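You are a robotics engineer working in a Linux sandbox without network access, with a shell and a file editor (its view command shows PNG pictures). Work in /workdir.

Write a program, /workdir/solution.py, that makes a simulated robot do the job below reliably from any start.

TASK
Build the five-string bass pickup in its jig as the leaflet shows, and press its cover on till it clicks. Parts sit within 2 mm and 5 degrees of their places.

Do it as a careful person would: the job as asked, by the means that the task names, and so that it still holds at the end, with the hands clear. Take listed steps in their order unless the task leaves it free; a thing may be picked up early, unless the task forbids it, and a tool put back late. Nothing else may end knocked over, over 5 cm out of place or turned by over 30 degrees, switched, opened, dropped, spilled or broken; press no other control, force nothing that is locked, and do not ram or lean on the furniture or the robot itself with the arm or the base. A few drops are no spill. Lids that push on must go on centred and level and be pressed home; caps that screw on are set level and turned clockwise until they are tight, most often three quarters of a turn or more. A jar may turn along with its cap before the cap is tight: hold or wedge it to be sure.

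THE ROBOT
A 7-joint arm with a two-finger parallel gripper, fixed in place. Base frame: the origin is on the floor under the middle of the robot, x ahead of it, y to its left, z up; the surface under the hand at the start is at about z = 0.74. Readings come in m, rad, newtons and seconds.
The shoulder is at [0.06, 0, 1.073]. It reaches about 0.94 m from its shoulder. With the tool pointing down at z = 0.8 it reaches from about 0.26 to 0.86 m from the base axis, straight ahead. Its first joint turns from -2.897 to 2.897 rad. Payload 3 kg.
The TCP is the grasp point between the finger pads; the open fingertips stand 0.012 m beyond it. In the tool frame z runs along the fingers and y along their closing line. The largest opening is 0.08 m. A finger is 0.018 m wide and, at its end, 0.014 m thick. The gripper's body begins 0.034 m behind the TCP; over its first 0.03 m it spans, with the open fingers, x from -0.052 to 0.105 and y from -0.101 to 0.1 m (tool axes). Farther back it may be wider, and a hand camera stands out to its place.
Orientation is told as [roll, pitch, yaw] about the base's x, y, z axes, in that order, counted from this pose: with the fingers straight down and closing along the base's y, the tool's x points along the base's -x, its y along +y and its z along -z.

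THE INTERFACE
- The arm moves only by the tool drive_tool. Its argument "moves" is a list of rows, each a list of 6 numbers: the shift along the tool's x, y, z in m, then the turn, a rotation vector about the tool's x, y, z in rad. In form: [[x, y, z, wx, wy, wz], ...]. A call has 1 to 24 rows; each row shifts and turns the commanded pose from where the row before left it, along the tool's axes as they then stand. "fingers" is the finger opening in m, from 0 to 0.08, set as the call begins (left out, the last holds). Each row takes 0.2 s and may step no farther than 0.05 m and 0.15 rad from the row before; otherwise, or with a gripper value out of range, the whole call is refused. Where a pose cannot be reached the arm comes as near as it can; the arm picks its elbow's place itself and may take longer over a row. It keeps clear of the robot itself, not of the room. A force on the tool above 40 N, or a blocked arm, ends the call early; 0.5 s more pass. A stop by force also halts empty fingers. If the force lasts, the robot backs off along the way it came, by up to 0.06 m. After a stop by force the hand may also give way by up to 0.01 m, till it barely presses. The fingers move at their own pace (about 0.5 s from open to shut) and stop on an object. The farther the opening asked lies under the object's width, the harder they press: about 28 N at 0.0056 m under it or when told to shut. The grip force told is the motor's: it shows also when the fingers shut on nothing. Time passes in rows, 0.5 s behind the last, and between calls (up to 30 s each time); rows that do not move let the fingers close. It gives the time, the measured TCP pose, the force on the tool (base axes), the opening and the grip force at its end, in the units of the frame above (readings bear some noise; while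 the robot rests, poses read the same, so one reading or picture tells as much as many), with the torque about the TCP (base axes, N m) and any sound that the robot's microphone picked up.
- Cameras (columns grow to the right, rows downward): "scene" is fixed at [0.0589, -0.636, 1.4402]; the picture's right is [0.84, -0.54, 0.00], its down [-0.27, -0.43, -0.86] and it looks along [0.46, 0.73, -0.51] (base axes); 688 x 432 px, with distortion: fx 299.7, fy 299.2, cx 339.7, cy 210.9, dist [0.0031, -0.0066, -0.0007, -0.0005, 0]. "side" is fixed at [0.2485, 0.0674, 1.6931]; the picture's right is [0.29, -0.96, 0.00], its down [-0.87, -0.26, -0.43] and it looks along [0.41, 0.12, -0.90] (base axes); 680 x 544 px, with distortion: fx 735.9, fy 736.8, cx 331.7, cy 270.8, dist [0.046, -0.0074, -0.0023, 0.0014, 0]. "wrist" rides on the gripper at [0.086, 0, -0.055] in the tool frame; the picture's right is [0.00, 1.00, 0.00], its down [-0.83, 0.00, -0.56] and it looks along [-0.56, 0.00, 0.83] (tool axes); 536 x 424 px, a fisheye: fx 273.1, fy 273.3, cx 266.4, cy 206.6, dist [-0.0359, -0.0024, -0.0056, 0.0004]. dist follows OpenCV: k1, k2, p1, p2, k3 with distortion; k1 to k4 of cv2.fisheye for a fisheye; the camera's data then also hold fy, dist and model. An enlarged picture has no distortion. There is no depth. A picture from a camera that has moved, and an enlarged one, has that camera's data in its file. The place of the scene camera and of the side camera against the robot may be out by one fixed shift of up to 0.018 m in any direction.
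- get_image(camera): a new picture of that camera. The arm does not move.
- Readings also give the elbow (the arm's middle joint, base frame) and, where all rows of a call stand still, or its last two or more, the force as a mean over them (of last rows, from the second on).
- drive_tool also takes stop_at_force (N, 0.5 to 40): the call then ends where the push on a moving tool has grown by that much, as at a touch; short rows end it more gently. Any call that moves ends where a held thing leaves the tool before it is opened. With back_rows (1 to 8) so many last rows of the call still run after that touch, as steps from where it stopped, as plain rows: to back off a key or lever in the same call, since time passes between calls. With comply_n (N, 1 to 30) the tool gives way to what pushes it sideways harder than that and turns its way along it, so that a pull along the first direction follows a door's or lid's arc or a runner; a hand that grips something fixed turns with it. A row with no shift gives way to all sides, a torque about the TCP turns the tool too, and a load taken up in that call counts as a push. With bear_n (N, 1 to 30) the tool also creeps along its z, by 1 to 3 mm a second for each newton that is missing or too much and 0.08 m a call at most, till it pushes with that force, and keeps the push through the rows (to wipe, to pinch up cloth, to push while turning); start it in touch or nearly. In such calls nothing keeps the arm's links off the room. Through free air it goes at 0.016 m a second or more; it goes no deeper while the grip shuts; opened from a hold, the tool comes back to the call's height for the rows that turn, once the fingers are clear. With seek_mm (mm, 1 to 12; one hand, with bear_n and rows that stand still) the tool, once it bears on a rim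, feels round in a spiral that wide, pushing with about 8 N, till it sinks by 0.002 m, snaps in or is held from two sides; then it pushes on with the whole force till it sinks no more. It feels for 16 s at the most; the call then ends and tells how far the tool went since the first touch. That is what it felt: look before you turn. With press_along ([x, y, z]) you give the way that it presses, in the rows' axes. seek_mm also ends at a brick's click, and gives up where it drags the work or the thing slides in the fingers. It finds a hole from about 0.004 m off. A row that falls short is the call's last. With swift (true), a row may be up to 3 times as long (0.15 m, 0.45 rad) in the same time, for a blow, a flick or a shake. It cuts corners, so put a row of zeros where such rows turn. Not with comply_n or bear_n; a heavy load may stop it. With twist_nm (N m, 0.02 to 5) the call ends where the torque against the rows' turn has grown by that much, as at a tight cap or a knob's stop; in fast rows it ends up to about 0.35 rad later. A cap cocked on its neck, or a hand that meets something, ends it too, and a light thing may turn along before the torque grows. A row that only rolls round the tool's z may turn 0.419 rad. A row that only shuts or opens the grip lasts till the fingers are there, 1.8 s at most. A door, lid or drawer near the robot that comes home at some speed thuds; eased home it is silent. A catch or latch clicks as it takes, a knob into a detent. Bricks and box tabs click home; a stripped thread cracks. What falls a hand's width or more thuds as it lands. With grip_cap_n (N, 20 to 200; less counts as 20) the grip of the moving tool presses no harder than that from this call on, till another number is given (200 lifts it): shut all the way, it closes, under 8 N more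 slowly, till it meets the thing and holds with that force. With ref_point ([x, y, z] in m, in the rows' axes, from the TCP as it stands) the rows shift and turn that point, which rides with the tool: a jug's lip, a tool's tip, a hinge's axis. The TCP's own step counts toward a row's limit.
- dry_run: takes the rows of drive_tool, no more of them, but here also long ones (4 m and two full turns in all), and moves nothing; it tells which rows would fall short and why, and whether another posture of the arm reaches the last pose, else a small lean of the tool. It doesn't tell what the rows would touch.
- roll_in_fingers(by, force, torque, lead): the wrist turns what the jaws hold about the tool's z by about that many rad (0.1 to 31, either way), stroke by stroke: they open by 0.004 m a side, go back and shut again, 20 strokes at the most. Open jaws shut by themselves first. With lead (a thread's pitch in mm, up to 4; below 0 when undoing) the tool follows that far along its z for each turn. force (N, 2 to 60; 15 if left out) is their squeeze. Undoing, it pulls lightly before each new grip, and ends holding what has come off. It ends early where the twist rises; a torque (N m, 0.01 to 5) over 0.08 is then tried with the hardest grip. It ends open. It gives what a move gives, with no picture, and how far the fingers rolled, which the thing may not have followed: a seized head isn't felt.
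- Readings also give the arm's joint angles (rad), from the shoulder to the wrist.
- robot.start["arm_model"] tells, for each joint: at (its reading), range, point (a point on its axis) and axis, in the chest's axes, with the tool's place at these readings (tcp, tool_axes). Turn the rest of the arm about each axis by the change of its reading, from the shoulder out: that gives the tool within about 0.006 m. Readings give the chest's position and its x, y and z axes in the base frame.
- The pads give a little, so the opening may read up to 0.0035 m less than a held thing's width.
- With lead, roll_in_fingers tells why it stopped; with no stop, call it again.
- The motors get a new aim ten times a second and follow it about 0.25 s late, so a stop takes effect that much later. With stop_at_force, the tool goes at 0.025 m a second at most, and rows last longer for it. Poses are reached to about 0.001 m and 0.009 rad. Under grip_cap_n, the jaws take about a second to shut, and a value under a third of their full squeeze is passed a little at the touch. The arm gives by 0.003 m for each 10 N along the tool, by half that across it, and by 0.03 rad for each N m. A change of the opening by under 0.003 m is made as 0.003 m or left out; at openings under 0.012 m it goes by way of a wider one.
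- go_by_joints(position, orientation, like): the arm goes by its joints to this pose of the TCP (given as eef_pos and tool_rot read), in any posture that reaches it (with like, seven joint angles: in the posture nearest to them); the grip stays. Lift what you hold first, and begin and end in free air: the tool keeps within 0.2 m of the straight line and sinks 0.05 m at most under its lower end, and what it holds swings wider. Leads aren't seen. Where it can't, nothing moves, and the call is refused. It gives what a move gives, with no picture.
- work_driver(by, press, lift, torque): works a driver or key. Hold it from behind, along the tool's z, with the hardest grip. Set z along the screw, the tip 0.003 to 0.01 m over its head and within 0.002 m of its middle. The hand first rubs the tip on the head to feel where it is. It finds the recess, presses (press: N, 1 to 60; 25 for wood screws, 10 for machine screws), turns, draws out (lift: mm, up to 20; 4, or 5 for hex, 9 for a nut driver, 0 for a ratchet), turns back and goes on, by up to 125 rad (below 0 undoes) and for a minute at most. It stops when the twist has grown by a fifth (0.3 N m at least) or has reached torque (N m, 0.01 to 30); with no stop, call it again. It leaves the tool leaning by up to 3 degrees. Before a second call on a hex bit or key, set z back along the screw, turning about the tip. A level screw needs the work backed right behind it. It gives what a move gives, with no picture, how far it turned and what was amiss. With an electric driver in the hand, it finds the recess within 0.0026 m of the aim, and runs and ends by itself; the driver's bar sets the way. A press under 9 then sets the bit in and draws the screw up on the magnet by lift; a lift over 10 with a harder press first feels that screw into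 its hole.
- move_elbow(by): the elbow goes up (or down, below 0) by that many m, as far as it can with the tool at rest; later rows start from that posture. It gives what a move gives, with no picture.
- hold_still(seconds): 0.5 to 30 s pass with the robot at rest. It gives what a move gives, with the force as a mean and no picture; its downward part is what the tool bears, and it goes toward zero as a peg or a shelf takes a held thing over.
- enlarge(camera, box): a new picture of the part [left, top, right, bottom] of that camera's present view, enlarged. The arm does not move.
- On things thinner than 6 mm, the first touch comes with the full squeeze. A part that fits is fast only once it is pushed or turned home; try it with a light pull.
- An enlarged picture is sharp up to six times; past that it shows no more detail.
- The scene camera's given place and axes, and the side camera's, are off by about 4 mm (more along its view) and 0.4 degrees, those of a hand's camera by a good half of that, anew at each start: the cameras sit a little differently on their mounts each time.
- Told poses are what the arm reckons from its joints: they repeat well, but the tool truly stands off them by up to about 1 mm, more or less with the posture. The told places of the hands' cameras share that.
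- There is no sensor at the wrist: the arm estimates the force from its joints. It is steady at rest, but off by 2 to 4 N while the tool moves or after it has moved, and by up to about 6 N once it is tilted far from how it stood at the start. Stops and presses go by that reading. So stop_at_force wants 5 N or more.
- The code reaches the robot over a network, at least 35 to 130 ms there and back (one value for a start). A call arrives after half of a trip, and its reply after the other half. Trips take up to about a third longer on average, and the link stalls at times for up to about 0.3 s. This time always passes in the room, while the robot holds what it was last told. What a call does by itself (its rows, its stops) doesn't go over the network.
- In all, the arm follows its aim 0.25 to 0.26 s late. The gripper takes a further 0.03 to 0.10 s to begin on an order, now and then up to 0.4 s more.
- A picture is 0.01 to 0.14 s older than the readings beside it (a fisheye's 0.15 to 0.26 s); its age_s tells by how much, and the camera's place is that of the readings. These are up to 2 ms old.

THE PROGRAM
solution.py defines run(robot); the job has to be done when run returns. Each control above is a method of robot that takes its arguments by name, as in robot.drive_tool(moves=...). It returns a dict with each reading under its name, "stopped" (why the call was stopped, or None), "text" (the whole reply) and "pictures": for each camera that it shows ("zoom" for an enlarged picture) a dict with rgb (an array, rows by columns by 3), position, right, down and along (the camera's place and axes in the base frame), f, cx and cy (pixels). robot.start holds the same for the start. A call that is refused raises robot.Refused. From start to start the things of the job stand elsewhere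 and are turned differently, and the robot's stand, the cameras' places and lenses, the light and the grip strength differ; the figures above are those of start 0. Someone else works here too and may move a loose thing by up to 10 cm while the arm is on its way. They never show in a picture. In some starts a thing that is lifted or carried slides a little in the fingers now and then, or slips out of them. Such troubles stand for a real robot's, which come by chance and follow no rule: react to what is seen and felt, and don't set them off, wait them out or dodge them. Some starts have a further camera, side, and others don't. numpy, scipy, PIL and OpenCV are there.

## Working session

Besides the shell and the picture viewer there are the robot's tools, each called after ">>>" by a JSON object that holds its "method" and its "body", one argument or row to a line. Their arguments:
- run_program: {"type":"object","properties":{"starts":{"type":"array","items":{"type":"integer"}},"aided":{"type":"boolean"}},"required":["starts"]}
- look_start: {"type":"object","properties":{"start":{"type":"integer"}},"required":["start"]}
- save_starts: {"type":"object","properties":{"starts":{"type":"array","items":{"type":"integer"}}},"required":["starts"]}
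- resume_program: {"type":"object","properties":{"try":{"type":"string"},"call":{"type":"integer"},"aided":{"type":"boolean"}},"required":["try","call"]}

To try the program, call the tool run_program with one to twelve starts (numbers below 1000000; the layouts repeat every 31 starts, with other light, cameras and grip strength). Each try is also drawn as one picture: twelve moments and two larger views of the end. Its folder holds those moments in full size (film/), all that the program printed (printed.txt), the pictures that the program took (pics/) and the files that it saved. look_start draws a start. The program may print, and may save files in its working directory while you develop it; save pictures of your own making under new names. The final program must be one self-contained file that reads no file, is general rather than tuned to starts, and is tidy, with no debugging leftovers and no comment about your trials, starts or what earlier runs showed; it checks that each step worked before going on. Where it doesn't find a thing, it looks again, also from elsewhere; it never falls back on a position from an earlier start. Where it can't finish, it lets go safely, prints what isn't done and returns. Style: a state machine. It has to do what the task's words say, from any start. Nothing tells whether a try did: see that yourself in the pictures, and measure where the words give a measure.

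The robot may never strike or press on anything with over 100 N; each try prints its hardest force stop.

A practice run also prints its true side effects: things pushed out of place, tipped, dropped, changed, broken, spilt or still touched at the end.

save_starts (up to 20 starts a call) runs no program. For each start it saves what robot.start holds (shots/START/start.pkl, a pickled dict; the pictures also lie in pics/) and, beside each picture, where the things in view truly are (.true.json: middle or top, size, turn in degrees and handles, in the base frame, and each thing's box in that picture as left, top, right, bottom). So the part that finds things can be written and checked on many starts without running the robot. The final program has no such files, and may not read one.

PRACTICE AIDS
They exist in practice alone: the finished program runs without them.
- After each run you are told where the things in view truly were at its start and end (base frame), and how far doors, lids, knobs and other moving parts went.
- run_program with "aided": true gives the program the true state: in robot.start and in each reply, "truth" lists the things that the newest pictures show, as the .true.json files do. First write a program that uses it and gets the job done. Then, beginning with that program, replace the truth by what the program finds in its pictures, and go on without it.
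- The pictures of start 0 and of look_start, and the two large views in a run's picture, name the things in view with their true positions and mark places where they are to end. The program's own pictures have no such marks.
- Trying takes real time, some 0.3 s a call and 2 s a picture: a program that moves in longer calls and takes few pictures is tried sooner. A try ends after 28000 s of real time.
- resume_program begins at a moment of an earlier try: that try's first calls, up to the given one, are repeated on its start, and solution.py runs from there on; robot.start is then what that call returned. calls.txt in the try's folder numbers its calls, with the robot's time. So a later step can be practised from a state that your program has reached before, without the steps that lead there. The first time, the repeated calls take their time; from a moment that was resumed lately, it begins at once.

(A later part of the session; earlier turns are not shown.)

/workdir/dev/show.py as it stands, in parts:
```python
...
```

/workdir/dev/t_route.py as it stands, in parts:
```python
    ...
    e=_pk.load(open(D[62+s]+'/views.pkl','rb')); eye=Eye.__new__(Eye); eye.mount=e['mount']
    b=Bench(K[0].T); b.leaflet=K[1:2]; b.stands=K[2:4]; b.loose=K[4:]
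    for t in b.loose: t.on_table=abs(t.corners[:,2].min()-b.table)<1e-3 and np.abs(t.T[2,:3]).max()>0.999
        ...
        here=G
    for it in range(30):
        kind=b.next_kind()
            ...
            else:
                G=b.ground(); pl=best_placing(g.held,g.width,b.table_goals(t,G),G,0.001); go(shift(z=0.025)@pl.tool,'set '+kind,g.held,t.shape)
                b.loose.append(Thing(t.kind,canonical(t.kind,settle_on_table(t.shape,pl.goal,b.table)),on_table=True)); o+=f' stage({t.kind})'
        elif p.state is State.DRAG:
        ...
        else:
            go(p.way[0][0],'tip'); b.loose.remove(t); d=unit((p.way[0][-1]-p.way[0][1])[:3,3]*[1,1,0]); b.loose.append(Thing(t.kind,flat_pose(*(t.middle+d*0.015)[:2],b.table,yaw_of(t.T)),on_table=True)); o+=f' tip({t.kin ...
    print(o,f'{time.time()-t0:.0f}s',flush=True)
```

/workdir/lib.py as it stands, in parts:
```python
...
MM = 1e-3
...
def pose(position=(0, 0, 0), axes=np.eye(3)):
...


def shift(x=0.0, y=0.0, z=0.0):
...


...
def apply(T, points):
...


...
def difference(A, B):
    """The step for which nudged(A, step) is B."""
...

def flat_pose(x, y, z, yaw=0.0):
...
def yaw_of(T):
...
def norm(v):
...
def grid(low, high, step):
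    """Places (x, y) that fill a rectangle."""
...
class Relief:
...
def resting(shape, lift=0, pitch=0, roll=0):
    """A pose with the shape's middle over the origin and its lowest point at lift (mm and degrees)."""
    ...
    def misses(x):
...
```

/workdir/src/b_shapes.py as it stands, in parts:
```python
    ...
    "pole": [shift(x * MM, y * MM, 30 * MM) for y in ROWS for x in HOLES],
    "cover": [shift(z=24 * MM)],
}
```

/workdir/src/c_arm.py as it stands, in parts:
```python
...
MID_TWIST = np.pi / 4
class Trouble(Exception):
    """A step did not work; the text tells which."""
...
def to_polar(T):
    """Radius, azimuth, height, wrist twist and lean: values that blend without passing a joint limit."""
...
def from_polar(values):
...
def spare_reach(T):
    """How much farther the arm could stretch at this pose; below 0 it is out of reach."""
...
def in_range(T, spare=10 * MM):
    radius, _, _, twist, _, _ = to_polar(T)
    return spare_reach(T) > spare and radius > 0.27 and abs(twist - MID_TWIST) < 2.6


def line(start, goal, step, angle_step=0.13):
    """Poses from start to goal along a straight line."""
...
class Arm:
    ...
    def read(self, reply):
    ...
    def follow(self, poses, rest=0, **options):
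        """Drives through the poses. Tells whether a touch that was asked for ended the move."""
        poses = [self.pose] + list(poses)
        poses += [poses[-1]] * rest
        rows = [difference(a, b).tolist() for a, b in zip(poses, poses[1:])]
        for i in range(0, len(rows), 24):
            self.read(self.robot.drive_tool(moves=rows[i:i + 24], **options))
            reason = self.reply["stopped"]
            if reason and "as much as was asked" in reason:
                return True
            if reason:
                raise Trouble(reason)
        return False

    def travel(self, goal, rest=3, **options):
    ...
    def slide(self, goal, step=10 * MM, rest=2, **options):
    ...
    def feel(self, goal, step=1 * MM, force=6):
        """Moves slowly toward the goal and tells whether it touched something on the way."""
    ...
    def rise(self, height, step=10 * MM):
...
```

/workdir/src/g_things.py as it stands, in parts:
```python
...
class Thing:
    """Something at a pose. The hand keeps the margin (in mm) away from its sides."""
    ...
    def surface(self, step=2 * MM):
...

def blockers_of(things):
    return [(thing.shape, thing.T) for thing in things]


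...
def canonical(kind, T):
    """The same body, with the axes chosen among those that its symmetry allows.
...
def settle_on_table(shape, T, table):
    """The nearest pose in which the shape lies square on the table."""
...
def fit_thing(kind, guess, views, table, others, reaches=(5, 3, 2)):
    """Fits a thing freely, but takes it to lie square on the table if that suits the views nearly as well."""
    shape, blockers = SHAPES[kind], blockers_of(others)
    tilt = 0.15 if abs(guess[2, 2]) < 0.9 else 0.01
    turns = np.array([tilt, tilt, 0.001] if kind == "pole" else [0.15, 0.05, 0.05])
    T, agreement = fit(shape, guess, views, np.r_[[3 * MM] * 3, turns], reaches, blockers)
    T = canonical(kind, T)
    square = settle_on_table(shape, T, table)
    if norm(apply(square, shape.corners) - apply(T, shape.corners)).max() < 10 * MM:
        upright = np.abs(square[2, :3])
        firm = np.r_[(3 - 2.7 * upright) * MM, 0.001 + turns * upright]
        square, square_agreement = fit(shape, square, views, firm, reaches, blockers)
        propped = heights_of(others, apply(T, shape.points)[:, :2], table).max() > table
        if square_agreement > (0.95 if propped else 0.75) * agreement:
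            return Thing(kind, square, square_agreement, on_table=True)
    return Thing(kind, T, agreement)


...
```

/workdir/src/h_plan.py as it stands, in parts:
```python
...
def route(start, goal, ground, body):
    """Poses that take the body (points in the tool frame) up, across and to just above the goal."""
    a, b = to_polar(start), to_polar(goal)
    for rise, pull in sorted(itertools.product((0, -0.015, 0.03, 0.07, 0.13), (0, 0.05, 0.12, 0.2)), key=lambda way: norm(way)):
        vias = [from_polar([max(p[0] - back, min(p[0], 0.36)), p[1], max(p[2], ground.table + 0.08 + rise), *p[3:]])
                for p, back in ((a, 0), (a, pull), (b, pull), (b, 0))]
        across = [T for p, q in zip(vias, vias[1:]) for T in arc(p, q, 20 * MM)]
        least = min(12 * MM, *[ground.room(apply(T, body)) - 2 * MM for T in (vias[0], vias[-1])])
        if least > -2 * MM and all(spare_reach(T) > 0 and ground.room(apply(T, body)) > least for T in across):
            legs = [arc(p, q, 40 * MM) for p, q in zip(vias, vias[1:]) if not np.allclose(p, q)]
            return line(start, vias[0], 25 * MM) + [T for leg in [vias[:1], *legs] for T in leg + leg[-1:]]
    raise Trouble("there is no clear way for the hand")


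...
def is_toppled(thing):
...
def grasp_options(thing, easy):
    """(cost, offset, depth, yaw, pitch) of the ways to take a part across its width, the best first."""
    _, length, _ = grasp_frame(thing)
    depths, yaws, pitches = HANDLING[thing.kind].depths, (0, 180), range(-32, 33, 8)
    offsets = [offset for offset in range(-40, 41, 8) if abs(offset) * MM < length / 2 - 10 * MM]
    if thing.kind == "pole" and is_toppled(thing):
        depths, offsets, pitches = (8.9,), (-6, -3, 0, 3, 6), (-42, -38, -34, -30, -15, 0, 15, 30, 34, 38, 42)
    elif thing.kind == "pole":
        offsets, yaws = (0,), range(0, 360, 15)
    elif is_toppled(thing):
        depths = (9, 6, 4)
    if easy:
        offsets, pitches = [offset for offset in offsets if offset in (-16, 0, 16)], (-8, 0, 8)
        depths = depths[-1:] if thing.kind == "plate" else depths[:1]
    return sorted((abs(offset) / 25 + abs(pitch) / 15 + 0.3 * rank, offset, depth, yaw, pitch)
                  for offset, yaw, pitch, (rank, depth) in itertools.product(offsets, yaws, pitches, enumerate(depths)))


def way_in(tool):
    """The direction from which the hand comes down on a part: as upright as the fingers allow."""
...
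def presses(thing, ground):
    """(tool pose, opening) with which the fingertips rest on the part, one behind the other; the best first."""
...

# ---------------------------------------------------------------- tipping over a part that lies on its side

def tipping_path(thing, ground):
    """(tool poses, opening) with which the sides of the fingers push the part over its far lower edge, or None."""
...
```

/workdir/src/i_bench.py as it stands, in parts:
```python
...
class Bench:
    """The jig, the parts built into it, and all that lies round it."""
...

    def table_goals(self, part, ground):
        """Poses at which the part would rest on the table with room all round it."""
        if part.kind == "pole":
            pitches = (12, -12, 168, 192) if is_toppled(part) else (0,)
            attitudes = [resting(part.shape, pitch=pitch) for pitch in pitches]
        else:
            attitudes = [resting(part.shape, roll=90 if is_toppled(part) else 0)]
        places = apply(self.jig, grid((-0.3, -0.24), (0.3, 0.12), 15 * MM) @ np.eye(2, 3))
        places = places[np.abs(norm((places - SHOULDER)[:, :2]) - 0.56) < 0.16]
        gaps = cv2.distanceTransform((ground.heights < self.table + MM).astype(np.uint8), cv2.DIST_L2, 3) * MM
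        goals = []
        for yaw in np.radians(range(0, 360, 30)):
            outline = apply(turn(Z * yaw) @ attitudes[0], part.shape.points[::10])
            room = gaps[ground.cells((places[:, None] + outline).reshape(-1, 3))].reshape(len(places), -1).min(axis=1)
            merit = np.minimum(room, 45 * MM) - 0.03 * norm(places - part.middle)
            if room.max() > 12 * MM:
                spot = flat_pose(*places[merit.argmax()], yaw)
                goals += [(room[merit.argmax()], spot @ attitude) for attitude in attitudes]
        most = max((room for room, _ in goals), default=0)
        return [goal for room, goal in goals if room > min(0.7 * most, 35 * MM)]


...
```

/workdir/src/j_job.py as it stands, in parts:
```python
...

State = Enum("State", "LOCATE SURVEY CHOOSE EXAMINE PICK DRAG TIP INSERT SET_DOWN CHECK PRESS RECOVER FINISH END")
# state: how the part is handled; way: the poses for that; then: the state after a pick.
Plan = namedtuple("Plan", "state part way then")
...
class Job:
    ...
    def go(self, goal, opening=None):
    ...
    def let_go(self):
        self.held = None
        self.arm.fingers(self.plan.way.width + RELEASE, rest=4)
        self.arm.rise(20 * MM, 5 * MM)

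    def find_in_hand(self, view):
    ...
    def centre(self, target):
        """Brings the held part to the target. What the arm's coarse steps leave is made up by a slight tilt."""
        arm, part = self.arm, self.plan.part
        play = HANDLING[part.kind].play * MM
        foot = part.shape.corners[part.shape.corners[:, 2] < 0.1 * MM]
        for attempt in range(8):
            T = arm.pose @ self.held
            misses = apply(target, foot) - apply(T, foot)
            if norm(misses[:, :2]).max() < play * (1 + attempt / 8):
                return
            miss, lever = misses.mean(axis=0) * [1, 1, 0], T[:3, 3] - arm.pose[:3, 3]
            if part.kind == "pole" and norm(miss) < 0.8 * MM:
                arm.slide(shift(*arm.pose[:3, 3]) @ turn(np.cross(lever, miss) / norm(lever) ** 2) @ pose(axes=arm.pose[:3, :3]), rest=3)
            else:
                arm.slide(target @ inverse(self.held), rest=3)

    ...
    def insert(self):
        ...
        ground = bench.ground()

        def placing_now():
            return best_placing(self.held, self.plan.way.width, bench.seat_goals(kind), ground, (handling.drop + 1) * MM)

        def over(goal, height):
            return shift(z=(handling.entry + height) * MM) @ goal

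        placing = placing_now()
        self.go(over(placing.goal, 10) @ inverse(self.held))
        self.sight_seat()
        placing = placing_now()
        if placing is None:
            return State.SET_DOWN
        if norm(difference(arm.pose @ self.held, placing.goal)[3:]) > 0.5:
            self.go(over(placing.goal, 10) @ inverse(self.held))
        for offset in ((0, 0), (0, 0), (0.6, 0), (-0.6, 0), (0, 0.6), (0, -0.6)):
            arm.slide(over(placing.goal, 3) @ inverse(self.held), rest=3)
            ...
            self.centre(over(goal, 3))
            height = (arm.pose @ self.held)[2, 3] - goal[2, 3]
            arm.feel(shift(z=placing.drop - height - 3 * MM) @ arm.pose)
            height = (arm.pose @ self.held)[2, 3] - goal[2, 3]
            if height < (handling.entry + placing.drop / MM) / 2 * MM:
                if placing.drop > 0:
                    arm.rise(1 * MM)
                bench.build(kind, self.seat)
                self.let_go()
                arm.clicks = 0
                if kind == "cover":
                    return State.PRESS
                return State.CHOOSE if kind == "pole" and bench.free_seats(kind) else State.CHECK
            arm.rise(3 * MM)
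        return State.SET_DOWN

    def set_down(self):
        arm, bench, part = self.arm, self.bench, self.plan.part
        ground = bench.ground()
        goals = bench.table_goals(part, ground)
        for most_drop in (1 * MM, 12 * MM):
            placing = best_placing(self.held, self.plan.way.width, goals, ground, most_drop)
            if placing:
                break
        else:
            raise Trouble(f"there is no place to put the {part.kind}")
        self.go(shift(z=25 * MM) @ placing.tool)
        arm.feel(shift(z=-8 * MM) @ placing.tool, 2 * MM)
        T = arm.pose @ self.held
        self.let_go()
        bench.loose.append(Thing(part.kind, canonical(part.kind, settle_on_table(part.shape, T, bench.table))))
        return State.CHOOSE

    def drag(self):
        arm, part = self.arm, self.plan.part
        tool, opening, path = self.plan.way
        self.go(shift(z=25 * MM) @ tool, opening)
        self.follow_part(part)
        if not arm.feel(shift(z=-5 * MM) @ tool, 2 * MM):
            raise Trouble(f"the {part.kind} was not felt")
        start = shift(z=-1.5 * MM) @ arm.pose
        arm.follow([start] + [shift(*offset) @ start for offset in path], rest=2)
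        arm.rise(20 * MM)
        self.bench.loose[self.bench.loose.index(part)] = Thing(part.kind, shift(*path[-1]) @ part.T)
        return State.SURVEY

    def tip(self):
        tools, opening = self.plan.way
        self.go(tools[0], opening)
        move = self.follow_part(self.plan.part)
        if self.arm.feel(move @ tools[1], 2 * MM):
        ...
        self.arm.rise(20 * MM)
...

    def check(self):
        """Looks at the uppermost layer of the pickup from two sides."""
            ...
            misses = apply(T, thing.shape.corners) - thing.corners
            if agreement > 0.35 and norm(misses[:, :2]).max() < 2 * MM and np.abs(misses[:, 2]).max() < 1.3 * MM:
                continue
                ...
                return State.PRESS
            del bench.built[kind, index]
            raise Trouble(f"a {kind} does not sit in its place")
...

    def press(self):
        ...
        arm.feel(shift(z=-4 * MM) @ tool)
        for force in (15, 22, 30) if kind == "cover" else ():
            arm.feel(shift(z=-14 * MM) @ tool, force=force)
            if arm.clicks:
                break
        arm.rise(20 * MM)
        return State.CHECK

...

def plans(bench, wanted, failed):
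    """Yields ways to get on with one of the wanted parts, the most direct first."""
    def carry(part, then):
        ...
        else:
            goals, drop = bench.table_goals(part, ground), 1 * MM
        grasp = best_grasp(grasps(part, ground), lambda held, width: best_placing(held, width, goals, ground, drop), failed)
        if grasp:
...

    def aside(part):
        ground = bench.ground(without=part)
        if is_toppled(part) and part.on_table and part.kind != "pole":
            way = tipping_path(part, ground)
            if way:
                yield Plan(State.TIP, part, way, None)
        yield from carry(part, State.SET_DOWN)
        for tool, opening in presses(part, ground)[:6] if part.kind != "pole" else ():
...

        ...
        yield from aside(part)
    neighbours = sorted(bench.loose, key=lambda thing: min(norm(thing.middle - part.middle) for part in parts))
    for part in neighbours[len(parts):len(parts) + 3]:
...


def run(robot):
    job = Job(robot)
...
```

```bash
cd /workdir && python - <<'E'
p='src/c_arm.py'; s=open(p).read()
s=s.replace('''    radius, _, _, twist, _, _ = to_polar(T)
    return spare_reach(T) > spare and radius > 0.27 and abs(twist - MID_TWIST) < 2.6
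''','''    radius, _, _, twist, _, _ = to_polar(T)
    return spare < spare_reach(T) < 0.46 and radius > 0.27 and abs(twist - MID_TWIST) < 2.6
''')
s=s.replace('''        poses = [self.pose] + list(poses)
        poses += [poses[-1]] * rest
        rows = [difference(a, b).tolist() for a, b in zip(poses, poses[1:])]
        for i in range(0, len(rows), 24):
            self.read(self.robot.drive_tool(moves=rows[i:i + 24], **options))
            reason = self.reply["stopped"]
            if reason and "as much as was asked" in reason:
                return True
            if reason:
                raise Trouble(reason)
        return False
''','''        poses = [self.pose, *poses]
        poses = [self.pose] + [T for a, b in zip(poses, poses[1:]) for T in line(a, b, 48 * MM, 0.145)]
        poses += [poses[-1]] * rest
        rows = [difference(a, b).tolist() for a, b in zip(poses, poses[1:])]
        for i in range(0, len(rows), 24):
            self.read(self.robot.drive_tool(moves=rows[i:i + 24], **options))
            reason = self.reply["stopped"]
            if reason and "as much as was asked" in reason:
                return True
            if reason:
                raise Trouble(reason)
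            if any(key.startswith("out of reach") for key in self.reply):
                raise Trouble("the arm fell short of its way")
        return False
''')
open(p,'w').write(s)

p='src/h_plan.py'; s=open(p).read()
s=s[:s.index('\n\n# ---------------------------------------------------------------- tipping')]
s=s.replace("from_polar([max(p[0] - back, min(p[0], 0.36)),","from_polar([max(p[0] - back, min(p[0] + 0.02, 0.38)),")
s=s.replace("        depths = (9, 6, 4)\n","        depths = (4, 3)\n")
open(p,'w').write(s)

p='src/g_things.py'; s=open(p).read()
s=s.replace("return Thing(kind, square, square_agreement, on_table=True)","return Thing(kind, settle_on_table(shape, square, table), square_agreement, on_table=True)")
open(p,'w').write(s)

p='src/b_shapes.py'; s=open(p).read()
s=s.replace('"cover": [shift(z=24 * MM)]','"cover": [shift(z=23.4 * MM)]')
open(p,'w').write(s)

p='src/i_bench.py'; s=open(p).read()
old=s[s.index('    def table_goals'):s.index('        places = apply(self.jig, grid((-0.3')]
s=s.replace(old,'''    def table_goals(self, part, ground):
        """Poses with room all round at which the part may be let go on the table.

        A toppled part is let go at a tilt from which it falls the right way up."""
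        if not is_toppled(part):
            attitudes = [resting(part.shape)]
        elif part.kind == "pole":
            attitudes = [resting(part.shape, pitch=pitch) for pitch in (12, -12, 168, 192)]
        else:
            _, width, height = part.shape.high - part.shape.low
            tilt = np.degrees(np.arctan2(height, width)) + 5
            attitudes = [resting(part.shape, roll=90 + side * tilt) for side in (1, -1)]
''')
open(p,'w').write(s)

p='src/j_job.py'; s=open(p).read()
s=s.replace(" DRAG TIP INSERT"," DRAG INSERT")
s=s[:s.index('    def tip(self):')]+s[s.index('    def check(self):'):]
s=s.replace('''        if is_toppled(part) and part.on_table and part.kind != "pole":
            way = tipping_path(part, ground)
            if way:
                yield Plan(State.TIP, part, way, None)
''','')
s=s.replace('''            goals, drop = bench.table_goals(part, ground), 1 * MM
''','''            goals, drop = bench.table_goals(part, ground), table_drop(part)
''')
s=s.replace("for most_drop in (1 * MM, 12 * MM):","for most_drop in (table_drop(part), 15 * MM):")
s=s.replace('''def plans(bench''','''def table_drop(part):
    """How far above the table the part may be let go."""
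    return (6 if is_toppled(part) and part.kind == "magnet" else 2) * MM


def plans(bench''')
s=s.replace('''        self.arm.rise(20 * MM, 5 * MM)
''','''        self.arm.slide(shift(*way_in(self.arm.pose) * 20 * MM) @ self.arm.pose, 5 * MM)
''')
s=s.replace('''        T = arm.pose @ self.held
        self.let_go()
        bench.loose.append(Thing(part.kind, canonical(part.kind, settle_on_table(part.shape, T, bench.table))))
        return State.CHOOSE
''','''        T = settle_on_table(part.shape, arm.pose @ self.held, bench.table)
        if placing.drop > 0:
            arm.rise(1 * MM)
        self.let_go()
        bench.loose.append(Thing(part.kind, canonical(part.kind, T), on_table=True))
        return State.SURVEY if is_toppled(part) else State.CHOOSE
''')
s=s.replace('''        start = shift(z=-1.5 * MM) @ arm.pose
        arm.follow([start] + [shift(*offset) @ start for offset in path], rest=2)
''','''        stops = [shift(*offset) @ arm.pose for offset in [(0, 0), *path]]
        steps = [T for a, b in zip(stops, stops[1:]) for T in line(a, b, 3 * MM)]
        arm.follow(stops[:1] * 3 + steps, rest=1, bear_n=7, press_along=(-arm.pose[2, :3]).tolist())
''')
s=s.replace('''                self.let_go()
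                arm.clicks = 0
''','''                self.let_go()
''')
s=s.replace('''        placing = placing_now()
        self.go(over''','''        arm.clicks = 0
        placing = placing_now()
        self.go(over''')
s=s.replace('''        for force in (15, 22, 30) if kind == "cover" else ():
            arm.feel(shift(z=-14 * MM) @ tool, force=force)
            if arm.clicks:
                break
''','''        for force in (28, 33):
            if kind == "cover" and not arm.clicks:
                arm.feel(shift(z=-20 * MM) @ tool, force=force)
''')
old=s[s.index("            if agreement > 0.35 and norm(misses[:, :2]).max() < 2 * MM and"):s.index("            del bench.built[kind, index]")]
s=s.replace(old,'''            lined_up = agreement > 0.35 and norm(misses[:, :2]).max() < 2.2 * MM
            if self.arm.clicks if kind == "cover" else lined_up and misses[:, 2].max() < 1.2 * MM:
                continue
            self.seat = index
            self.presses[kind, index] += 1
            if lined_up and self.presses[kind, index] % 3:
                return State.PRESS
''')
old=s[s.index("    neighbours = sorted(bench.loose"):s.index("def run(robot)")]
s=s.replace(old,'''    for other in bench.loose:
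        if other not in parts and any(gap_between(other, part) < 30 * MM for part in parts):
            yield from aside(other)


''')
open(p,'w').write(s)
p='src/g_things.py'; s=open(p).read()
s=s.replace('''def blockers_of(things):''','''def gap_between(a, b):
    return norm(a.surface(5 * MM)[:, None, :2] - b.surface(5 * MM)[:, :2]).min()


def blockers_of(things):''')
open(p,'w').write(s)
p='dev/t_route.py'; s=open(p).read()
s=s[:s.index("        else:\n            go(p.way[0][0]")]+s[s.index("    print(o,"):]
s=s.replace("    for it in range(30):","    for t in b.loose: t.close_views=[1]\n    for it in range(30):\n        for t in b.loose: t.close_views=[1]")
s=s.replace("G,0.001); go(","G,table_drop(t)); o+=f' drop{pl.drop*1e3:.1f}'; go(")
s=s.replace("canonical(t.kind,settle_on_table(t.shape,pl.goal,b.table))","canonical(t.kind,flat_pose(*pl.goal[:2,3],b.table,yaw_of(pl.goal)))")
s=s.replace("    b=Bench(K[0].T);","    for i,t in enumerate(K):\n        if i>3 and abs(t.corners[:,2].min()-K[0].T[2,3])<1.5e-3 and np.abs(t.T[2,:3]).max()>0.999: K[i]=Thing(t.kind,settle_on_table(t.shape,t.T,K[0].T[2,3]))\n    b=Bench(K[0].T);")
open(p,'w').write(s)
E
python build.py dev/tools.py dev/trace.py; export OMP_NUM_THREADS=1 OPENBLAS_NUM_THREADS=1; (timeout 500 python dev/t_route.py $(seq 0 15) > v/o1.txt 2>&1 &  timeout 500 python dev/t_route.py $(seq 16 30) > v/o2.txt 2>&1; wait); cat v/o1.txt v/o2.txt | grep -v "^[0-9]*: [0-9]*s"; cat dev/t_p2.py
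```

```text
1: drag(magnet,2) drag(coil,7) drag(cover,2) 6s
2: drag(coil,10) 6s
4: drag(magnet,4) 5s
6: drag(coil,5) 5s
9: drop0.0 stage(coil) 5s
12: drag(magnet,24) 7s
13: drag(magnet,3) 5s
14: NOPLAN(pole) 5s
16: drag(cover,7) 6s
18: drag(cover,4) 5s
19: drag(magnet,8) drop0.2 stage(coil) 6s
20: drag(coil,3) 6s
21: drag(magnet,4) drop0.0 stage(coil) 6s
22: drag(cover,15) 6s
25: drop0.0 stage(magnet) drag(plate,9) drop5.7 stage(magnet) 6s
27: drop0.0 stage(magnet) 5s
28: drag(plate,2) 5s
exec(open('dev/ds.py').read())
for s,kind,p in ((12,'magnet',(-143,190)),(19,'magnet',(-95,204)),(25,'plate',(-242,26))):
    K=[Thing(k,canonical(k,T),margin=6 if k=='leaflet' else 2) for k,T in _pk.load(open(f'v/known{s}.pkl','rb'))]; J=K[0].T
    t=min([k for k in K if k.kind==kind],key=lambda k:norm(apply(inverse(J),k.middle)[:2]*1e3-p)); g=Ground(J,[k for k in K if k is not t])
    print(s,pstr(inverse(J)@t.T),pstr(inverse(J)@K[1].T))
    P=presses(t,g); print([(round(np.degrees(lean_of(a))),round(spare_reach(a)*1e3)) for a,b in P])
    if kind=='plate':
        fr,_,w=grasp_frame(t); print([(np.degrees(o[-1]).round(),round(o[2]*1e3,1),round(g.hand_room(fingertips_at(fr,*o[1:]),w)*1e3,1),round(g.hand_room(fingertips_at(fr,*o[1:]),w+5e-3)*1e3,1)) for o in grasp_options(t,'askew') if o[1]==0 and o[3]==0 and o[4]==0])
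    for a,b in P: print(drag_path(t,a,b,g) is not None,end=' ')
```

>>> {"method": "run_program", "body": {
  "starts": [133,149,151,140,136,138]
}}

```text
start 133: the program ran to its end; ended at 1364 s after 786 calls; force stops 0; side effects: none; picture: runs/021_start133/film.png
truly, at the start (base frame, m): brass baseplate middle [0.127, 0.537, 0.748], turned 105.0 degrees; bar magnet middle [0.302, 0.457, 0.743], turned 147.0 degrees; pickup coil middle [0.39, 0.42, 0.751], turned 132.0 degrees; bar magnet middle [0.596, 0.476, 0.743], turned 74.0 degrees; pickup coil middle [0.384, 0.787, 0.746], turned -91.0 degrees; steel pole middle [0.326, 0.377, 0.748], turned -141.0 degrees; steel pole middle [0.441, 0.25, 0.748], turned 102.0 degrees; steel pole middle [0.681, 0.249, 0.748], turned -41.0 degrees; steel pole middle [0.424, 0.33, 0.748], turned 133.0 degrees; steel pole middle [0.547, 0.495, 0.748], turned 177.0 degrees; steel pole middle [0.467, 0.331, 0.748], turned 4.0 degrees; steel pole middle [0.577, 0.563, 0.748], turned 104.0 degrees; steel pole middle [0.497, 0.233, 0.748], turned 164.0 degrees; steel pole middle [0.547, 0.418, 0.748], turned 110.0 degrees; steel pole middle [0.462, 0.557, 0.748], turned -125.0 degrees; pickup cover middle [0.707, 0.412, 0.75], turned 35.0 degrees
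truly, at the end (base frame, m): brass baseplate middle [0.451, 0.465, 0.77], turned 135.0 degrees; bar magnet middle [0.443, 0.457, 0.767], turned 135.0 degrees; pickup coil middle [0.443, 0.457, 0.776], turned 135.0 degrees; bar magnet middle [0.46, 0.473, 0.767], turned 135.0 degrees; pickup coil middle [0.459, 0.473, 0.776], turned -45.0 degrees; steel pole middle [0.484, 0.448, 0.778], turned -136.0 degrees; steel pole middle [0.418, 0.482, 0.778], turned 119.0 degrees; steel pole middle [0.443, 0.457, 0.778], turned -12.0 degrees; steel pole middle [0.407, 0.388, 0.745], turned -164.0 degrees; steel pole middle [0.447, 0.485, 0.778], turned -172.0 degrees; steel pole middle [0.472, 0.461, 0.778], turned 31.0 degrees; steel pole middle [0.578, 0.559, 0.745], turned -173.0 degrees; steel pole middle [0.43, 0.469, 0.778], turned 178.0 degrees; steel pole middle [0.459, 0.473, 0.778], turned 123.0 degrees; steel pole middle [0.435, 0.498, 0.778], turned -91.0 degrees; pickup cover middle [0.707, 0.412, 0.75], turned 35.0 degrees
T[insert c153] stopped in row 4: the held thing left the tool; the commanded pose is 
set_down(coil) T[insert c397] stopped in row 4: the held thing left the tool; the commanded pose is 
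T[examine c437] the pole is not where it was seen
T[insert c503] stopped in row 4: the held thing left the tool; the commanded pose is 
T[choose c610] no pole can be reached
T[examine c668] there is no place to look from
T[examine c727] there is no place to look from
T[examine c786] there is no place to look from
calls 787 clock 1364 clicks 0
Not done. Not fitted: 2 x pole, 1 x cover
Last trouble: there is no place to look from

start 149: the program ran to its end; ended at 5720 s after 3337 calls; force stops 0; side effects: none; picture: runs/021_start149/film.png
truly, at the start (base frame, m): brass baseplate middle [0.624, 0.053, 0.757], turned 0.0 degrees; bar magnet middle [0.778, -0.024, 0.746], turned 94.0 degrees; pickup coil middle [0.685, -0.064, 0.746], turned -169.0 degrees; bar magnet middle [0.544, -0.188, 0.755], turned -139.0 degrees; pickup coil middle [0.683, -0.228, 0.754], turned -32.0 degrees; steel pole middle [0.52, -0.263, 0.748], turned -70.0 degrees; steel pole middle [0.644, -0.489, 0.748], turned 144.0 degrees; steel pole middle [0.398, -0.153, 0.748], turned 5.0 degrees; steel pole middle [0.539, -0.349, 0.756], turned 22.0 degrees; steel pole middle [0.448, -0.335, 0.748], turned 136.0 degrees; steel pole middle [0.443, -0.172, 0.748], turned 102.0 degrees; steel pole middle [0.48, -0.13, 0.748], turned 114.0 degrees; steel pole middle [0.697, -0.285, 0.748], turned 114.0 degrees; steel pole middle [0.688, -0.154, 0.748], turned -90.0 degrees; steel pole middle [0.555, -0.093, 0.748], turned 19.0 degrees; pickup cover middle [0.711, -0.386, 0.75], turned 88.0 degrees
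truly, at the end (base frame, m): brass baseplate middle [0.598, -0.19, 0.77], turned 90.0 degrees; bar magnet middle [0.496, 0.109, 0.746], turned 60.0 degrees; pickup coil middle [0.685, -0.064, 0.746], turned -169.0 degrees; bar magnet middle [0.61, -0.19, 0.767], turned -90.0 degrees; pickup coil middle [0.683, -0.228, 0.754], turned -32.0 degrees; steel pole middle [0.52, -0.263, 0.748], turned -70.0 degrees; steel pole middle [0.644, -0.489, 0.748], turned 144.0 degrees; steel pole middle [0.398, -0.153, 0.748], turned 5.0 degrees; steel pole middle [0.539, -0.349, 0.756], turned 22.0 degrees; steel pole middle [0.448, -0.335, 0.748], turned 136.0 degrees; steel pole middle [0.443, -0.172, 0.748], turned 102.0 degrees; steel pole middle [0.48, -0.13, 0.748], turned 114.0 degrees; steel pole middle [0.697, -0.285, 0.748], turned 114.0 degrees; steel pole middle [0.688, -0.154, 0.748], turned -90.0 degrees; steel pole middle [0.555, -0.093, 0.748], turned 19.0 degrees; pickup cover middle [0.711, -0.386, 0.75], turned 88.0 degrees
set_down(magnet) drag(plate) drag(plate) set_down(magnet) set_down(magnet) set_down(magnet) set_down(magnet) set_down(magnet) set_down(magnet) set_down(magnet) set_down(magnet) set_down(magnet) set_down(magnet) set_down(magnet) set_down(magnet) set_down(magnet) set_down(magnet) set_down(magnet) set_down(magnet) set_down(magnet) set_down(magnet) set_down(magnet) set_down(magnet) set_down(magnet) set_down(magnet) set_down(magnet) set_down(magnet) set_down(magnet) set_down(magnet) set_down(magnet) set_down(magnet) set_down(magnet) set_down(magnet) set_down(magnet) set_down(magnet) set_down(magnet) set_down(magnet) set_down(magnet) set_down(magnet) set_down(magnet) set_down(magnet) set_down(magnet) set_down(magnet) set_down(magnet) set_down(magnet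) set_down(magnet) set_down(magnet) set_down(magnet) set_down(magnet) set_down(magnet) set_down(magnet) set_down(magnet) set_down(magnet) set_down(magnet) set_down(magnet) set_down(magnet) set_down(magnet) set_down(magnet) set_down(magnet) set_down(magnet) set_down(magnet) set_down(magnet) set_down(magnet) set_down(magnet) set_down(magnet) calls 3338 clock 5720 clicks 0
Not done. Not fitted: 1 x magnet, 2 x coil, 10 x pole, 1 x cover
Last trouble: too many steps

start 151: the program ran to its end; ended at 968 s after 602 calls; force stops 0; side effects: none; picture: runs/021_start151/film.png
truly, at the start (base frame, m): brass baseplate middle [0.61, 0.038, 0.748], turned -3.0 degrees; bar magnet middle [0.548, -0.118, 0.752], turned -150.0 degrees; pickup coil middle [0.75, -0.069, 0.761], turned 106.0 degrees; bar magnet middle [0.54, -0.248, 0.754], turned -31.0 degrees; pickup coil middle [0.577, -0.063, 0.756], turned 179.0 degrees; steel pole middle [0.668, -0.419, 0.748], turned -128.0 degrees; steel pole middle [0.664, -0.271, 0.748], turned 4.0 degrees; steel pole middle [0.668, -0.52, 0.748], turned 31.0 degrees; steel pole middle [0.686, -0.167, 0.748], turned 97.0 degrees; steel pole middle [0.463, -0.371, 0.748], turned 111.0 degrees; steel pole middle [0.505, -0.194, 0.748], turned -125.0 degrees; steel pole middle [0.601, -0.41, 0.756], turned -129.0 degrees; steel pole middle [0.422, -0.316, 0.748], turned -169.0 degrees; steel pole middle [0.492, -0.299, 0.748], turned 24.0 degrees; steel pole middle [0.645, -0.372, 0.748], turned 152.0 degrees; pickup cover middle [0.733, -0.273, 0.75], turned 87.0 degrees
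truly, at the end (base frame, m): brass baseplate middle [0.598, -0.24, 0.77], turned 90.0 degrees; bar magnet middle [0.587, -0.24, 0.767], turned -90.0 degrees; pickup coil middle [0.587, -0.24, 0.776], turned 90.0 degrees; bar magnet middle [0.61, -0.24, 0.767], turned 90.0 degrees; pickup coil middle [0.61, -0.24, 0.776], turned -90.0 degrees; steel pole middle [0.587, -0.257, 0.778], turned -97.0 degrees; steel pole middle [0.61, -0.205, 0.778], turned 19.0 degrees; steel pole middle [0.587, -0.275, 0.778], turned 80.0 degrees; steel pole middle [0.611, -0.24, 0.778], turned 127.0 degrees; steel pole middle [0.587, -0.222, 0.778], turned 157.0 degrees; steel pole middle [0.61, -0.222, 0.778], turned -82.0 degrees; steel pole middle [0.587, -0.205, 0.778], turned -125.0 degrees; steel pole middle [0.587, -0.24, 0.778], turned 147.0 degrees; steel pole middle [0.611, -0.258, 0.778], turned 83.0 degrees; steel pole middle [0.61, -0.275, 0.778], turned -164.0 degrees; pickup cover middle [0.598, -0.24, 0.774], turned 90.0 degrees
set_down(magnet) set_down(magnet) press(cover) calls 603 clock 968 clicks 1
The pickup is built and its cover is pressed home.

start 140: the program ran to its end; ended at 888 s after 537 calls; force stops 0; side effects: none; picture: runs/021_start140/film.png
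truly, at the start (base frame, m): brass baseplate middle [0.086, 0.461, 0.756], turned 106.0 degrees; bar magnet middle [0.059, 0.572, 0.752], turned 2.0 degrees; pickup coil middle [0.034, 0.636, 0.749], turned -170.0 degrees; bar magnet middle [0.255, 0.523, 0.743], turned 12.0 degrees; pickup coil middle [0.356, 0.715, 0.746], turned 17.0 degrees; steel pole middle [0.391, 0.519, 0.748], turned 149.0 degrees; steel pole middle [0.444, 0.642, 0.748], turned 168.0 degrees; steel pole middle [0.342, 0.503, 0.748], turned 121.0 degrees; steel pole middle [0.457, 0.715, 0.748], turned -40.0 degrees; steel pole middle [0.456, 0.582, 0.748], turned -133.0 degrees; steel pole middle [0.211, 0.637, 0.748], turned 95.0 degrees; steel pole middle [0.649, 0.582, 0.748], turned 76.0 degrees; steel pole middle [0.354, 0.468, 0.748], turned 87.0 degrees; steel pole middle [0.281, 0.484, 0.748], turned -98.0 degrees; steel pole middle [0.49, 0.518, 0.748], turned 171.0 degrees; pickup cover middle [0.599, 0.674, 0.75], turned 124.0 degrees
truly, at the end (base frame, m): brass baseplate middle [0.34, 0.598, 0.77], turned 180.0 degrees; bar magnet middle [0.34, 0.587, 0.767], turned 0.0 degrees; pickup coil middle [0.34, 0.586, 0.776], turned 180.0 degrees; bar magnet middle [0.34, 0.61, 0.767], turned 0.0 degrees; pickup coil middle [0.341, 0.61, 0.776], turned 0.0 degrees; steel pole middle [0.306, 0.61, 0.778], turned 135.0 degrees; steel pole middle [0.341, 0.61, 0.778], turned -131.0 degrees; steel pole middle [0.323, 0.61, 0.778], turned -179.0 degrees; steel pole middle [0.34, 0.586, 0.778], turned 5.0 degrees; steel pole middle [0.358, 0.61, 0.778], turned -88.0 degrees; steel pole middle [0.323, 0.587, 0.778], turned 109.0 degrees; steel pole middle [0.376, 0.586, 0.778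], turned 150.0 degrees; steel pole middle [0.305, 0.587, 0.778], turned 93.0 degrees; steel pole middle [0.376, 0.61, 0.778], turned -53.0 degrees; steel pole middle [0.358, 0.586, 0.778], turned -159.0 degrees; pickup cover middle [0.34, 0.598, 0.774], turned -180.0 degrees
drag(cover) press(cover) calls 538 clock 888 clicks 1
The pickup is built and its cover is pressed home.

start 136: the program ran to its end; ended at 1594 s after 944 calls; force stops 1, the hardest at 40 N; side effects: none; picture: runs/021_start136/film.png
truly, at the start (base frame, m): brass baseplate middle [0.371, 0.569, 0.763], turned -45.0 degrees; bar magnet middle [0.554, 0.699, 0.743], turned 141.0 degrees; pickup coil middle [0.446, 0.484, 0.76], turned -124.0 degrees; bar magnet middle [0.579, 0.542, 0.743], turned 124.0 degrees; pickup coil middle [0.346, 0.68, 0.746], turned -138.0 degrees; steel pole middle [0.624, 0.188, 0.748], turned 116.0 degrees; steel pole middle [0.308, 0.4, 0.748], turned -153.0 degrees; steel pole middle [0.578, 0.592, 0.748], turned -46.0 degrees; steel pole middle [0.334, 0.46, 0.748], turned 146.0 degrees; steel pole middle [0.517, 0.248, 0.748], turned -151.0 degrees; steel pole middle [0.495, 0.564, 0.748], turned 133.0 degrees; steel pole middle [0.644, 0.413, 0.748], turned -132.0 degrees; steel pole middle [0.448, 0.405, 0.748], turned -41.0 degrees; steel pole middle [0.571, 0.385, 0.748], turned -99.0 degrees; steel pole middle [0.672, 0.51, 0.748], turned 131.0 degrees; pickup cover middle [0.532, 0.18, 0.75], turned -127.0 degrees
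truly, at the end (base frame, m): brass baseplate middle [0.522, 0.465, 0.77], turned -45.0 degrees; bar magnet middle [0.514, 0.457, 0.767], turned 135.0 degrees; pickup coil middle [0.53, 0.474, 0.776], turned -46.0 degrees; bar magnet middle [0.531, 0.474, 0.767], turned 135.0 degrees; pickup coil middle [0.513, 0.457, 0.776], turned -45.0 degrees; steel pole middle [0.526, 0.445, 0.778], turned 146.0 degrees; steel pole middle [0.513, 0.457, 0.778], turned -169.0 degrees; steel pole middle [0.543, 0.462, 0.778], turned -35.0 degrees; steel pole middle [0.489, 0.482, 0.778], turned 127.0 degrees; steel pole middle [0.501, 0.47, 0.778], turned -150.0 degrees; steel pole middle [0.518, 0.486, 0.778], turned 143.0 degrees; steel pole middle [0.53, 0.474, 0.778], turned -104.0 degrees; steel pole middle [0.445, 0.337, 0.745], turned -2.0 degrees; steel pole middle [0.505, 0.499, 0.778], turned -127.0 degrees; steel pole middle [0.555, 0.449, 0.778], turned 129.0 degrees; pickup cover middle [0.532, 0.18, 0.75], turned -127.0 degrees
drag(magnet) drag(magnet) drag(magnet) T[pick c381] stopped in row 1: the force on the tool passed its limit at 40 N (the 
T[choose c616] no pole can be reached
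T[examine c674] the pole is not where it was seen
T[examine c729] there is no place to look from
T[examine c784] there is no place to look from
T[examine c835] there is no place to look from
T[examine c889] there is no place to look from
T[examine c944] there is no place to look from
calls 945 clock 1594 clicks 0
Not done. Not fitted: 1 x pole, 1 x cover
Last trouble: there is no place to look from

start 138: the program ran to its end; ended at 1069 s after 644 calls; force stops 1, the hardest at 40 N; side effects: none; picture: runs/021_start138/film.png
truly, at the start (base frame, m): brass baseplate middle [0.301, 0.73, 0.748], turned 176.0 degrees; bar magnet middle [0.251, 0.579, 0.752], turned 61.0 degrees; pickup coil middle [0.496, 0.661, 0.746], turned -78.0 degrees; bar magnet middle [0.19, 0.5, 0.743], turned 157.0 degrees; pickup coil middle [0.078, 0.741, 0.746], turned 85.0 degrees; steel pole middle [0.387, 0.466, 0.748], turned -125.0 degrees; steel pole middle [0.651, 0.48, 0.748], turned -83.0 degrees; steel pole middle [0.402, 0.517, 0.748], turned 49.0 degrees; steel pole middle [0.657, 0.611, 0.748], turned 56.0 degrees; steel pole middle [0.461, 0.349, 0.748], turned -91.0 degrees; steel pole middle [0.474, 0.751, 0.748], turned 174.0 degrees; steel pole middle [0.323, 0.496, 0.748], turned -29.0 degrees; steel pole middle [0.389, 0.709, 0.748], turned 68.0 degrees; steel pole middle [0.406, 0.385, 0.748], turned 35.0 degrees; steel pole middle [0.38, 0.779, 0.748], turned -106.0 degrees; pickup cover middle [0.599, 0.703, 0.75], turned 67.0 degrees
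truly, at the end (base frame, m): brass baseplate middle [0.341, 0.598, 0.77], turned 180.0 degrees; bar magnet middle [0.34, 0.61, 0.767], turned 180.0 degrees; pickup coil middle [0.34, 0.61, 0.776], turned 0.0 degrees; bar magnet middle [0.34, 0.587, 0.767], turned 180.0 degrees; pickup coil middle [0.34, 0.587, 0.776], turned 180.0 degrees; steel pole middle [0.358, 0.61, 0.778], turned -66.0 degrees; steel pole middle [0.376, 0.587, 0.778], turned -37.0 degrees; steel pole middle [0.305, 0.61, 0.778], turned 65.0 degrees; steel pole middle [0.358, 0.587, 0.778], turned 100.0 degrees; steel pole middle [0.34, 0.587, 0.778], turned -47.0 degrees; steel pole middle [0.305, 0.587, 0.778], turned -142.0 degrees; steel pole middle [0.323, 0.61, 0.778], turned 31.0 degrees; steel pole middle [0.34, 0.61, 0.778], turned 113.0 degrees; steel pole middle [0.323, 0.587, 0.778], turned -12.0 degrees; steel pole middle [0.375, 0.61, 0.778], turned -47.0 degrees; pickup cover middle [0.341, 0.598, 0.774], turned 180.0 degrees
T[pick c59] stopped in row 1: the force on the tool passed its limit at 40 N (the 
T[insert c201] stopped in row 4: the held thing left the tool; the commanded pose is 
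set_down(pole) press(cover) calls 645 clock 1069 clicks 1
The pickup is built and its cover is pressed home.
```

```bash
cd /workdir; f(){ grep -v "^    [a-z]* \[\|== choose" runs/021_start$1/log.txt | cut -c1-200; }; f 138 | grep -B7 "TROUBLE" | head -30; echo ---; f 136 | grep -B8 "TROUBLE" | head -10; echo; f 136 | grep -A3 "DRAG" | grep -v "fit m" | head -20; grep "^    magnet" runs/021_start136/log.txt | head -8
```

```text
== examine call49 t63 plate
      seen plate v23 [0.5  0.03 0.  ] 0.79 True tilt 0.0
    PICK State.INSERT plate [301.22 730.28 748.34] 0.2s
== pick call53 t94 plate
      fit plate v[24] [ 0.05  0.41 -0.16] [-0.   -0.03  0.02] 0.75
      feel 6 False left [ 0.14 -0.63 -4.12] F [-0.1 -2.7  7.5]
      EXTRA {'stopped in row 1': 'the force on the tool passed its limit at 40 N (the readings are from after the stop); the commanded pose is now the measured one'} [1.1, -3.7, 2.4] [301.6 731.5 752.
   TROUBLE stopped in row 1: the force on the tool passed its limit at 40 N (the readings are from after the stop); the commanded pose is now the measured one
--
    PICK State.INSERT coil [496.12 661.05 746.34] 0.1s
== pick call193 t343 coil
      fit coil v[60] [-0.27 -0.01  0.16] [ 0.   -0.01 -0.05] 0.85
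      feel 6 False left [ 0.19  0.12 -0.  ] F [ 0.4 -1.   1.6]
      fingers 0.0 -> 21.1 z 755.4
== insert call200 t357 coil
      EXTRA {'stopped in row 4': 'the held thing left the tool; the commanded pose is now the measured one'} [1.5, -0.6, 0.0] [499. 645. 821.]
   TROUBLE stopped in row 4: the held thing left the tool; the commanded pose is now the measured one
---
    PICK State.INSERT pole [447.97 404.73 748.38] 0.3s
== examine call371 t661 pole
      seen pole v110 [ 0.1   0.01 -0.  ] 0.64 True tilt 0.0
    PICK State.INSERT pole [448.07 404.74 748.38] 0.3s
== pick call375 t667 pole
      fit pole v[111] [-0.14  0.13 -0.38] [ 0.01 -0.   -0.  ] 0.63
      feel 6 False left [ 0.33 -0.14 -0.7 ] F [ 0.5 -0.1 -0.8]
      EXTRA {'stopped in row 1': 'the force on the tool passed its limit at 40 N (the readings are from after the stop); the commanded pose is now the measured one'} [-1.0, -0.4, 2.2] [447.9 406.  764
   TROUBLE stopped in row 1: the force on the tool passed its limit at 40 N (the readings are from after the stop); the commanded pose is now the measured one
--

    DRAG None magnet [554.51 699.13 742.88] 3.1s
== drag call117 t202 magnet
      feel 6 True left [-0.66 -0.82 -5.3 ] F [ 0.2 -1.2  1.8]
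--
    DRAG None magnet [627.41 577.36 742.88] 0.5s
== drag call164 t304 magnet
      feel 6 True left [-0.61 -0.85 -5.18] F [1.7 1.1 0.5]
--
    DRAG None magnet [623.26 567.26 742.88] 0.5s
== drag call211 t391 magnet
      feel 6 True left [-0.3  -0.65 -5.2 ] F [-1.   1.   0.8]
    magnet [554.38 698.86 742.88] 0.84 True 
    magnet [579.6  542.08 742.88] 0.80 True 
    magnet [627.5  577.4  742.88] 0.87 True 
    magnet [622.53 566.73 742.88] 0.69 True 
    magnet [624.79 558.07 742.88] 0.80 True 
```

```bash
cd /workdir && for s in 133 136 138; do echo "--- $s"; grep "toppled\|TROUBLE\|^== survey\|seen pole.*tilt [1-9][0-9]\|EXAMINE\|SET_DOWN" runs/021_start$s/log.txt | grep -v leaflet | cut -c1-110 | tail -32; done; grep -A5 "^== set_down" runs/021_start149/log.txt | grep "feel\|fingers" | sed -n 3,8p; grep "magnet.*toppled" runs/021_start149/log.txt | sed -n 3,8p; grep -A1 "SET_DOWN" runs/021_start149/log.txt | tail -2
```

```text
--- 133
== survey call503 t881 pole
    pole [578.48 557.98 744.58] 0.63 True toppled
    pole [407.35 386.98 744.58] 0.58 True toppled
    EXAMINE None pole [407.35 386.98 744.58] 0.0s
      seen pole v169 [-0.7   0.73 -0.  ] 0.63 True tilt 90.0
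    EXAMINE None pole [578.48 557.98 744.58] 0.2s
      seen pole v170 [-0.58  0.9   0.  ] 0.77 True tilt 90.0
   TROUBLE no pole can be reached
== survey call610 t1057 
    pole [578.55 558.02 744.58] 0.70 True toppled
    pole [941.58 337.46 744.58] 0.56 True toppled
    EXAMINE None pole [578.55 558.02 744.58] 0.0s
      seen pole v195 [-0.18  0.65 -0.  ] 0.77 True tilt 90.0
    EXAMINE None pole [941.58 337.46 744.58] 0.1s
      seen pole v196 [-1.15  1.42  0.  ] 0.23 True tilt 90.0
   TROUBLE there is no place to look from
== survey call668 t1157 pole
    pole [578.39 558.1  744.58] 0.71 True toppled
    pole [1009.45  314.01  744.58] 0.55 True toppled
    EXAMINE None pole [578.39 558.1  744.58] 0.0s
      seen pole v221 [-0.26  0.73  0.  ] 0.76 True tilt 90.0
    EXAMINE None pole [1009.45  314.01  744.58] 0.1s
      seen pole v222 [-1.8   3.23  0.  ] 0.19 True tilt 90.0
   TROUBLE there is no place to look from
== survey call727 t1259 pole
    pole [578.42 557.99 744.58] 0.73 True toppled
    pole [1010.71  314.47  744.58] 0.57 True toppled
    EXAMINE None pole [578.42 557.99 744.58] 0.0s
      seen pole v247 [-0.45  0.69 -0.  ] 0.80 True tilt 90.0
    EXAMINE None pole [1010.71  314.47  744.58] 0.2s
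      seen pole v248 [ 4.89  2.47 -2.48] 0.30 False tilt 79.0
   TROUBLE there is no place to look from
--- 136
== survey call15 t20 
    EXAMINE None magnet [554.38 698.86 742.88] 0.1s
== survey call127 t232 magnet
    EXAMINE None magnet [627.5  577.4  742.88] 0.1s
== survey call171 t316 magnet
    EXAMINE None magnet [622.53 566.73 742.88] 0.1s
== survey call218 t406 magnet
   TROUBLE stopped in row 1: the force on the tool passed its limit at 40 N (the readings are from after the s
== survey call381 t676 pole
    pole [446.17 336.66 744.63] 0.53 True toppled
    EXAMINE None pole [446.17 336.66 744.63] 0.0s
      seen pole v162 [-0.46  0.11  0.  ] 0.61 True tilt 90.0
   TROUBLE no pole can be reached
== survey call616 t1041 
   TROUBLE the pole is not where it was seen
== survey call674 t1138 pole
    EXAMINE None pole [1002.66  318.11  748.38] 0.1s
   TROUBLE there is no place to look from
== survey call729 t1232 pole
    EXAMINE None pole [1002.23  317.84  748.38] 0.1s
   TROUBLE there is no place to look from
== survey call784 t1326 pole
    EXAMINE None pole [1028.06  352.69  748.38] 0.1s
   TROUBLE there is no place to look from
== survey call835 t1381 pole
    EXAMINE None pole [1002.27  317.75  748.38] 0.1s
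   TROUBLE there is no place to look from
== survey call889 t1498 pole
    EXAMINE None pole [1002.46  317.88  748.38] 0.1s
   TROUBLE there is no place to look from
--- 138
== survey call17 t25 
   TROUBLE stopped in row 1: the force on the tool passed its limit at 40 N (the readings are from after the s
== survey call59 t108 plate
   TROUBLE stopped in row 4: the held thing left the tool; the commanded pose is now the measured one
== survey call201 t358 coil
      feel 6 True left [ 0.45  0.34 -3.15] F [-0.9  0.9  1.2]
      fingers 10.0 -> 9.9 z 760.4
      feel 6 True left [-0.05  0.28 -3.25] F [-1.9 -1.4  2.6]
      fingers 10.0 -> 9.9 z 760.4
      feel 6 True left [-0.45  0.38 -3.35] F [-1.7 -1.5  2.8]
      fingers 10.0 -> 9.9 z 760.4
    magnet [777.21 -24.74 745.64] 0.86 True toppled
    magnet [490.78 111.94 745.64] 0.85 True toppled
    magnet [495.77 108.01 745.64] 0.75 True toppled
    magnet [494.65 107.8  745.64] 0.74 True toppled
    magnet [496.12 107.37 745.64] 0.84 True toppled
    magnet [495.32 109.19 745.64] 0.83 True toppled
    PICK State.SET_DOWN magnet [495.79 108.21 745.64] 0.6s
    held [ 0.  3. 14.] rot [-90.   0.   0.] open 20
```

```bash
cd /workdir && grep -B12 "TROUBLE stopped" runs/021_start136/log.txt | grep "held" ; python dev/show.py runs/021_start136 110 111 && cp v/a.png v/b.png; python dev/show.py runs/021_start138 23 24; python - <<'E'
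import cv2,numpy as np
a=cv2.imread('v/a.png');b=cv2.imread('v/b.png'); w=max(a.shape[1],b.shape[1])
pad=lambda i:cv2.copyMakeBorder(i,0,0,0,w-i.shape[1],0)
cv2.imwrite('v/a.png',cv2.resize(np.vstack([pad(b),pad(a)]),None,fx=0.7,fy=0.7,interpolation=cv2.INTER_AREA))
E
sed -n '376,382p' runs/021_start136/calls.txt; ls runs/021_start136 | grep -v "^v[0-9]"
```

```text
    held [ 0.  0. 22.] rot [ 0.  0. 90.] open 24
    held [ 0.  0. 22.] rot [ 0.  0. 90.] open 24
376 671.0 s drive_tool
377 672.6 s drive_tool
378 672.6 s enlarge
379 675.6 s drive_tool
380 676.5 s drive_tool
381 677.8 s drive_tool
382 680.8 s drive_tool
cal.pkl
calls.txt
film
film.png
log.txt
pics
printed.txt
solution.py
```

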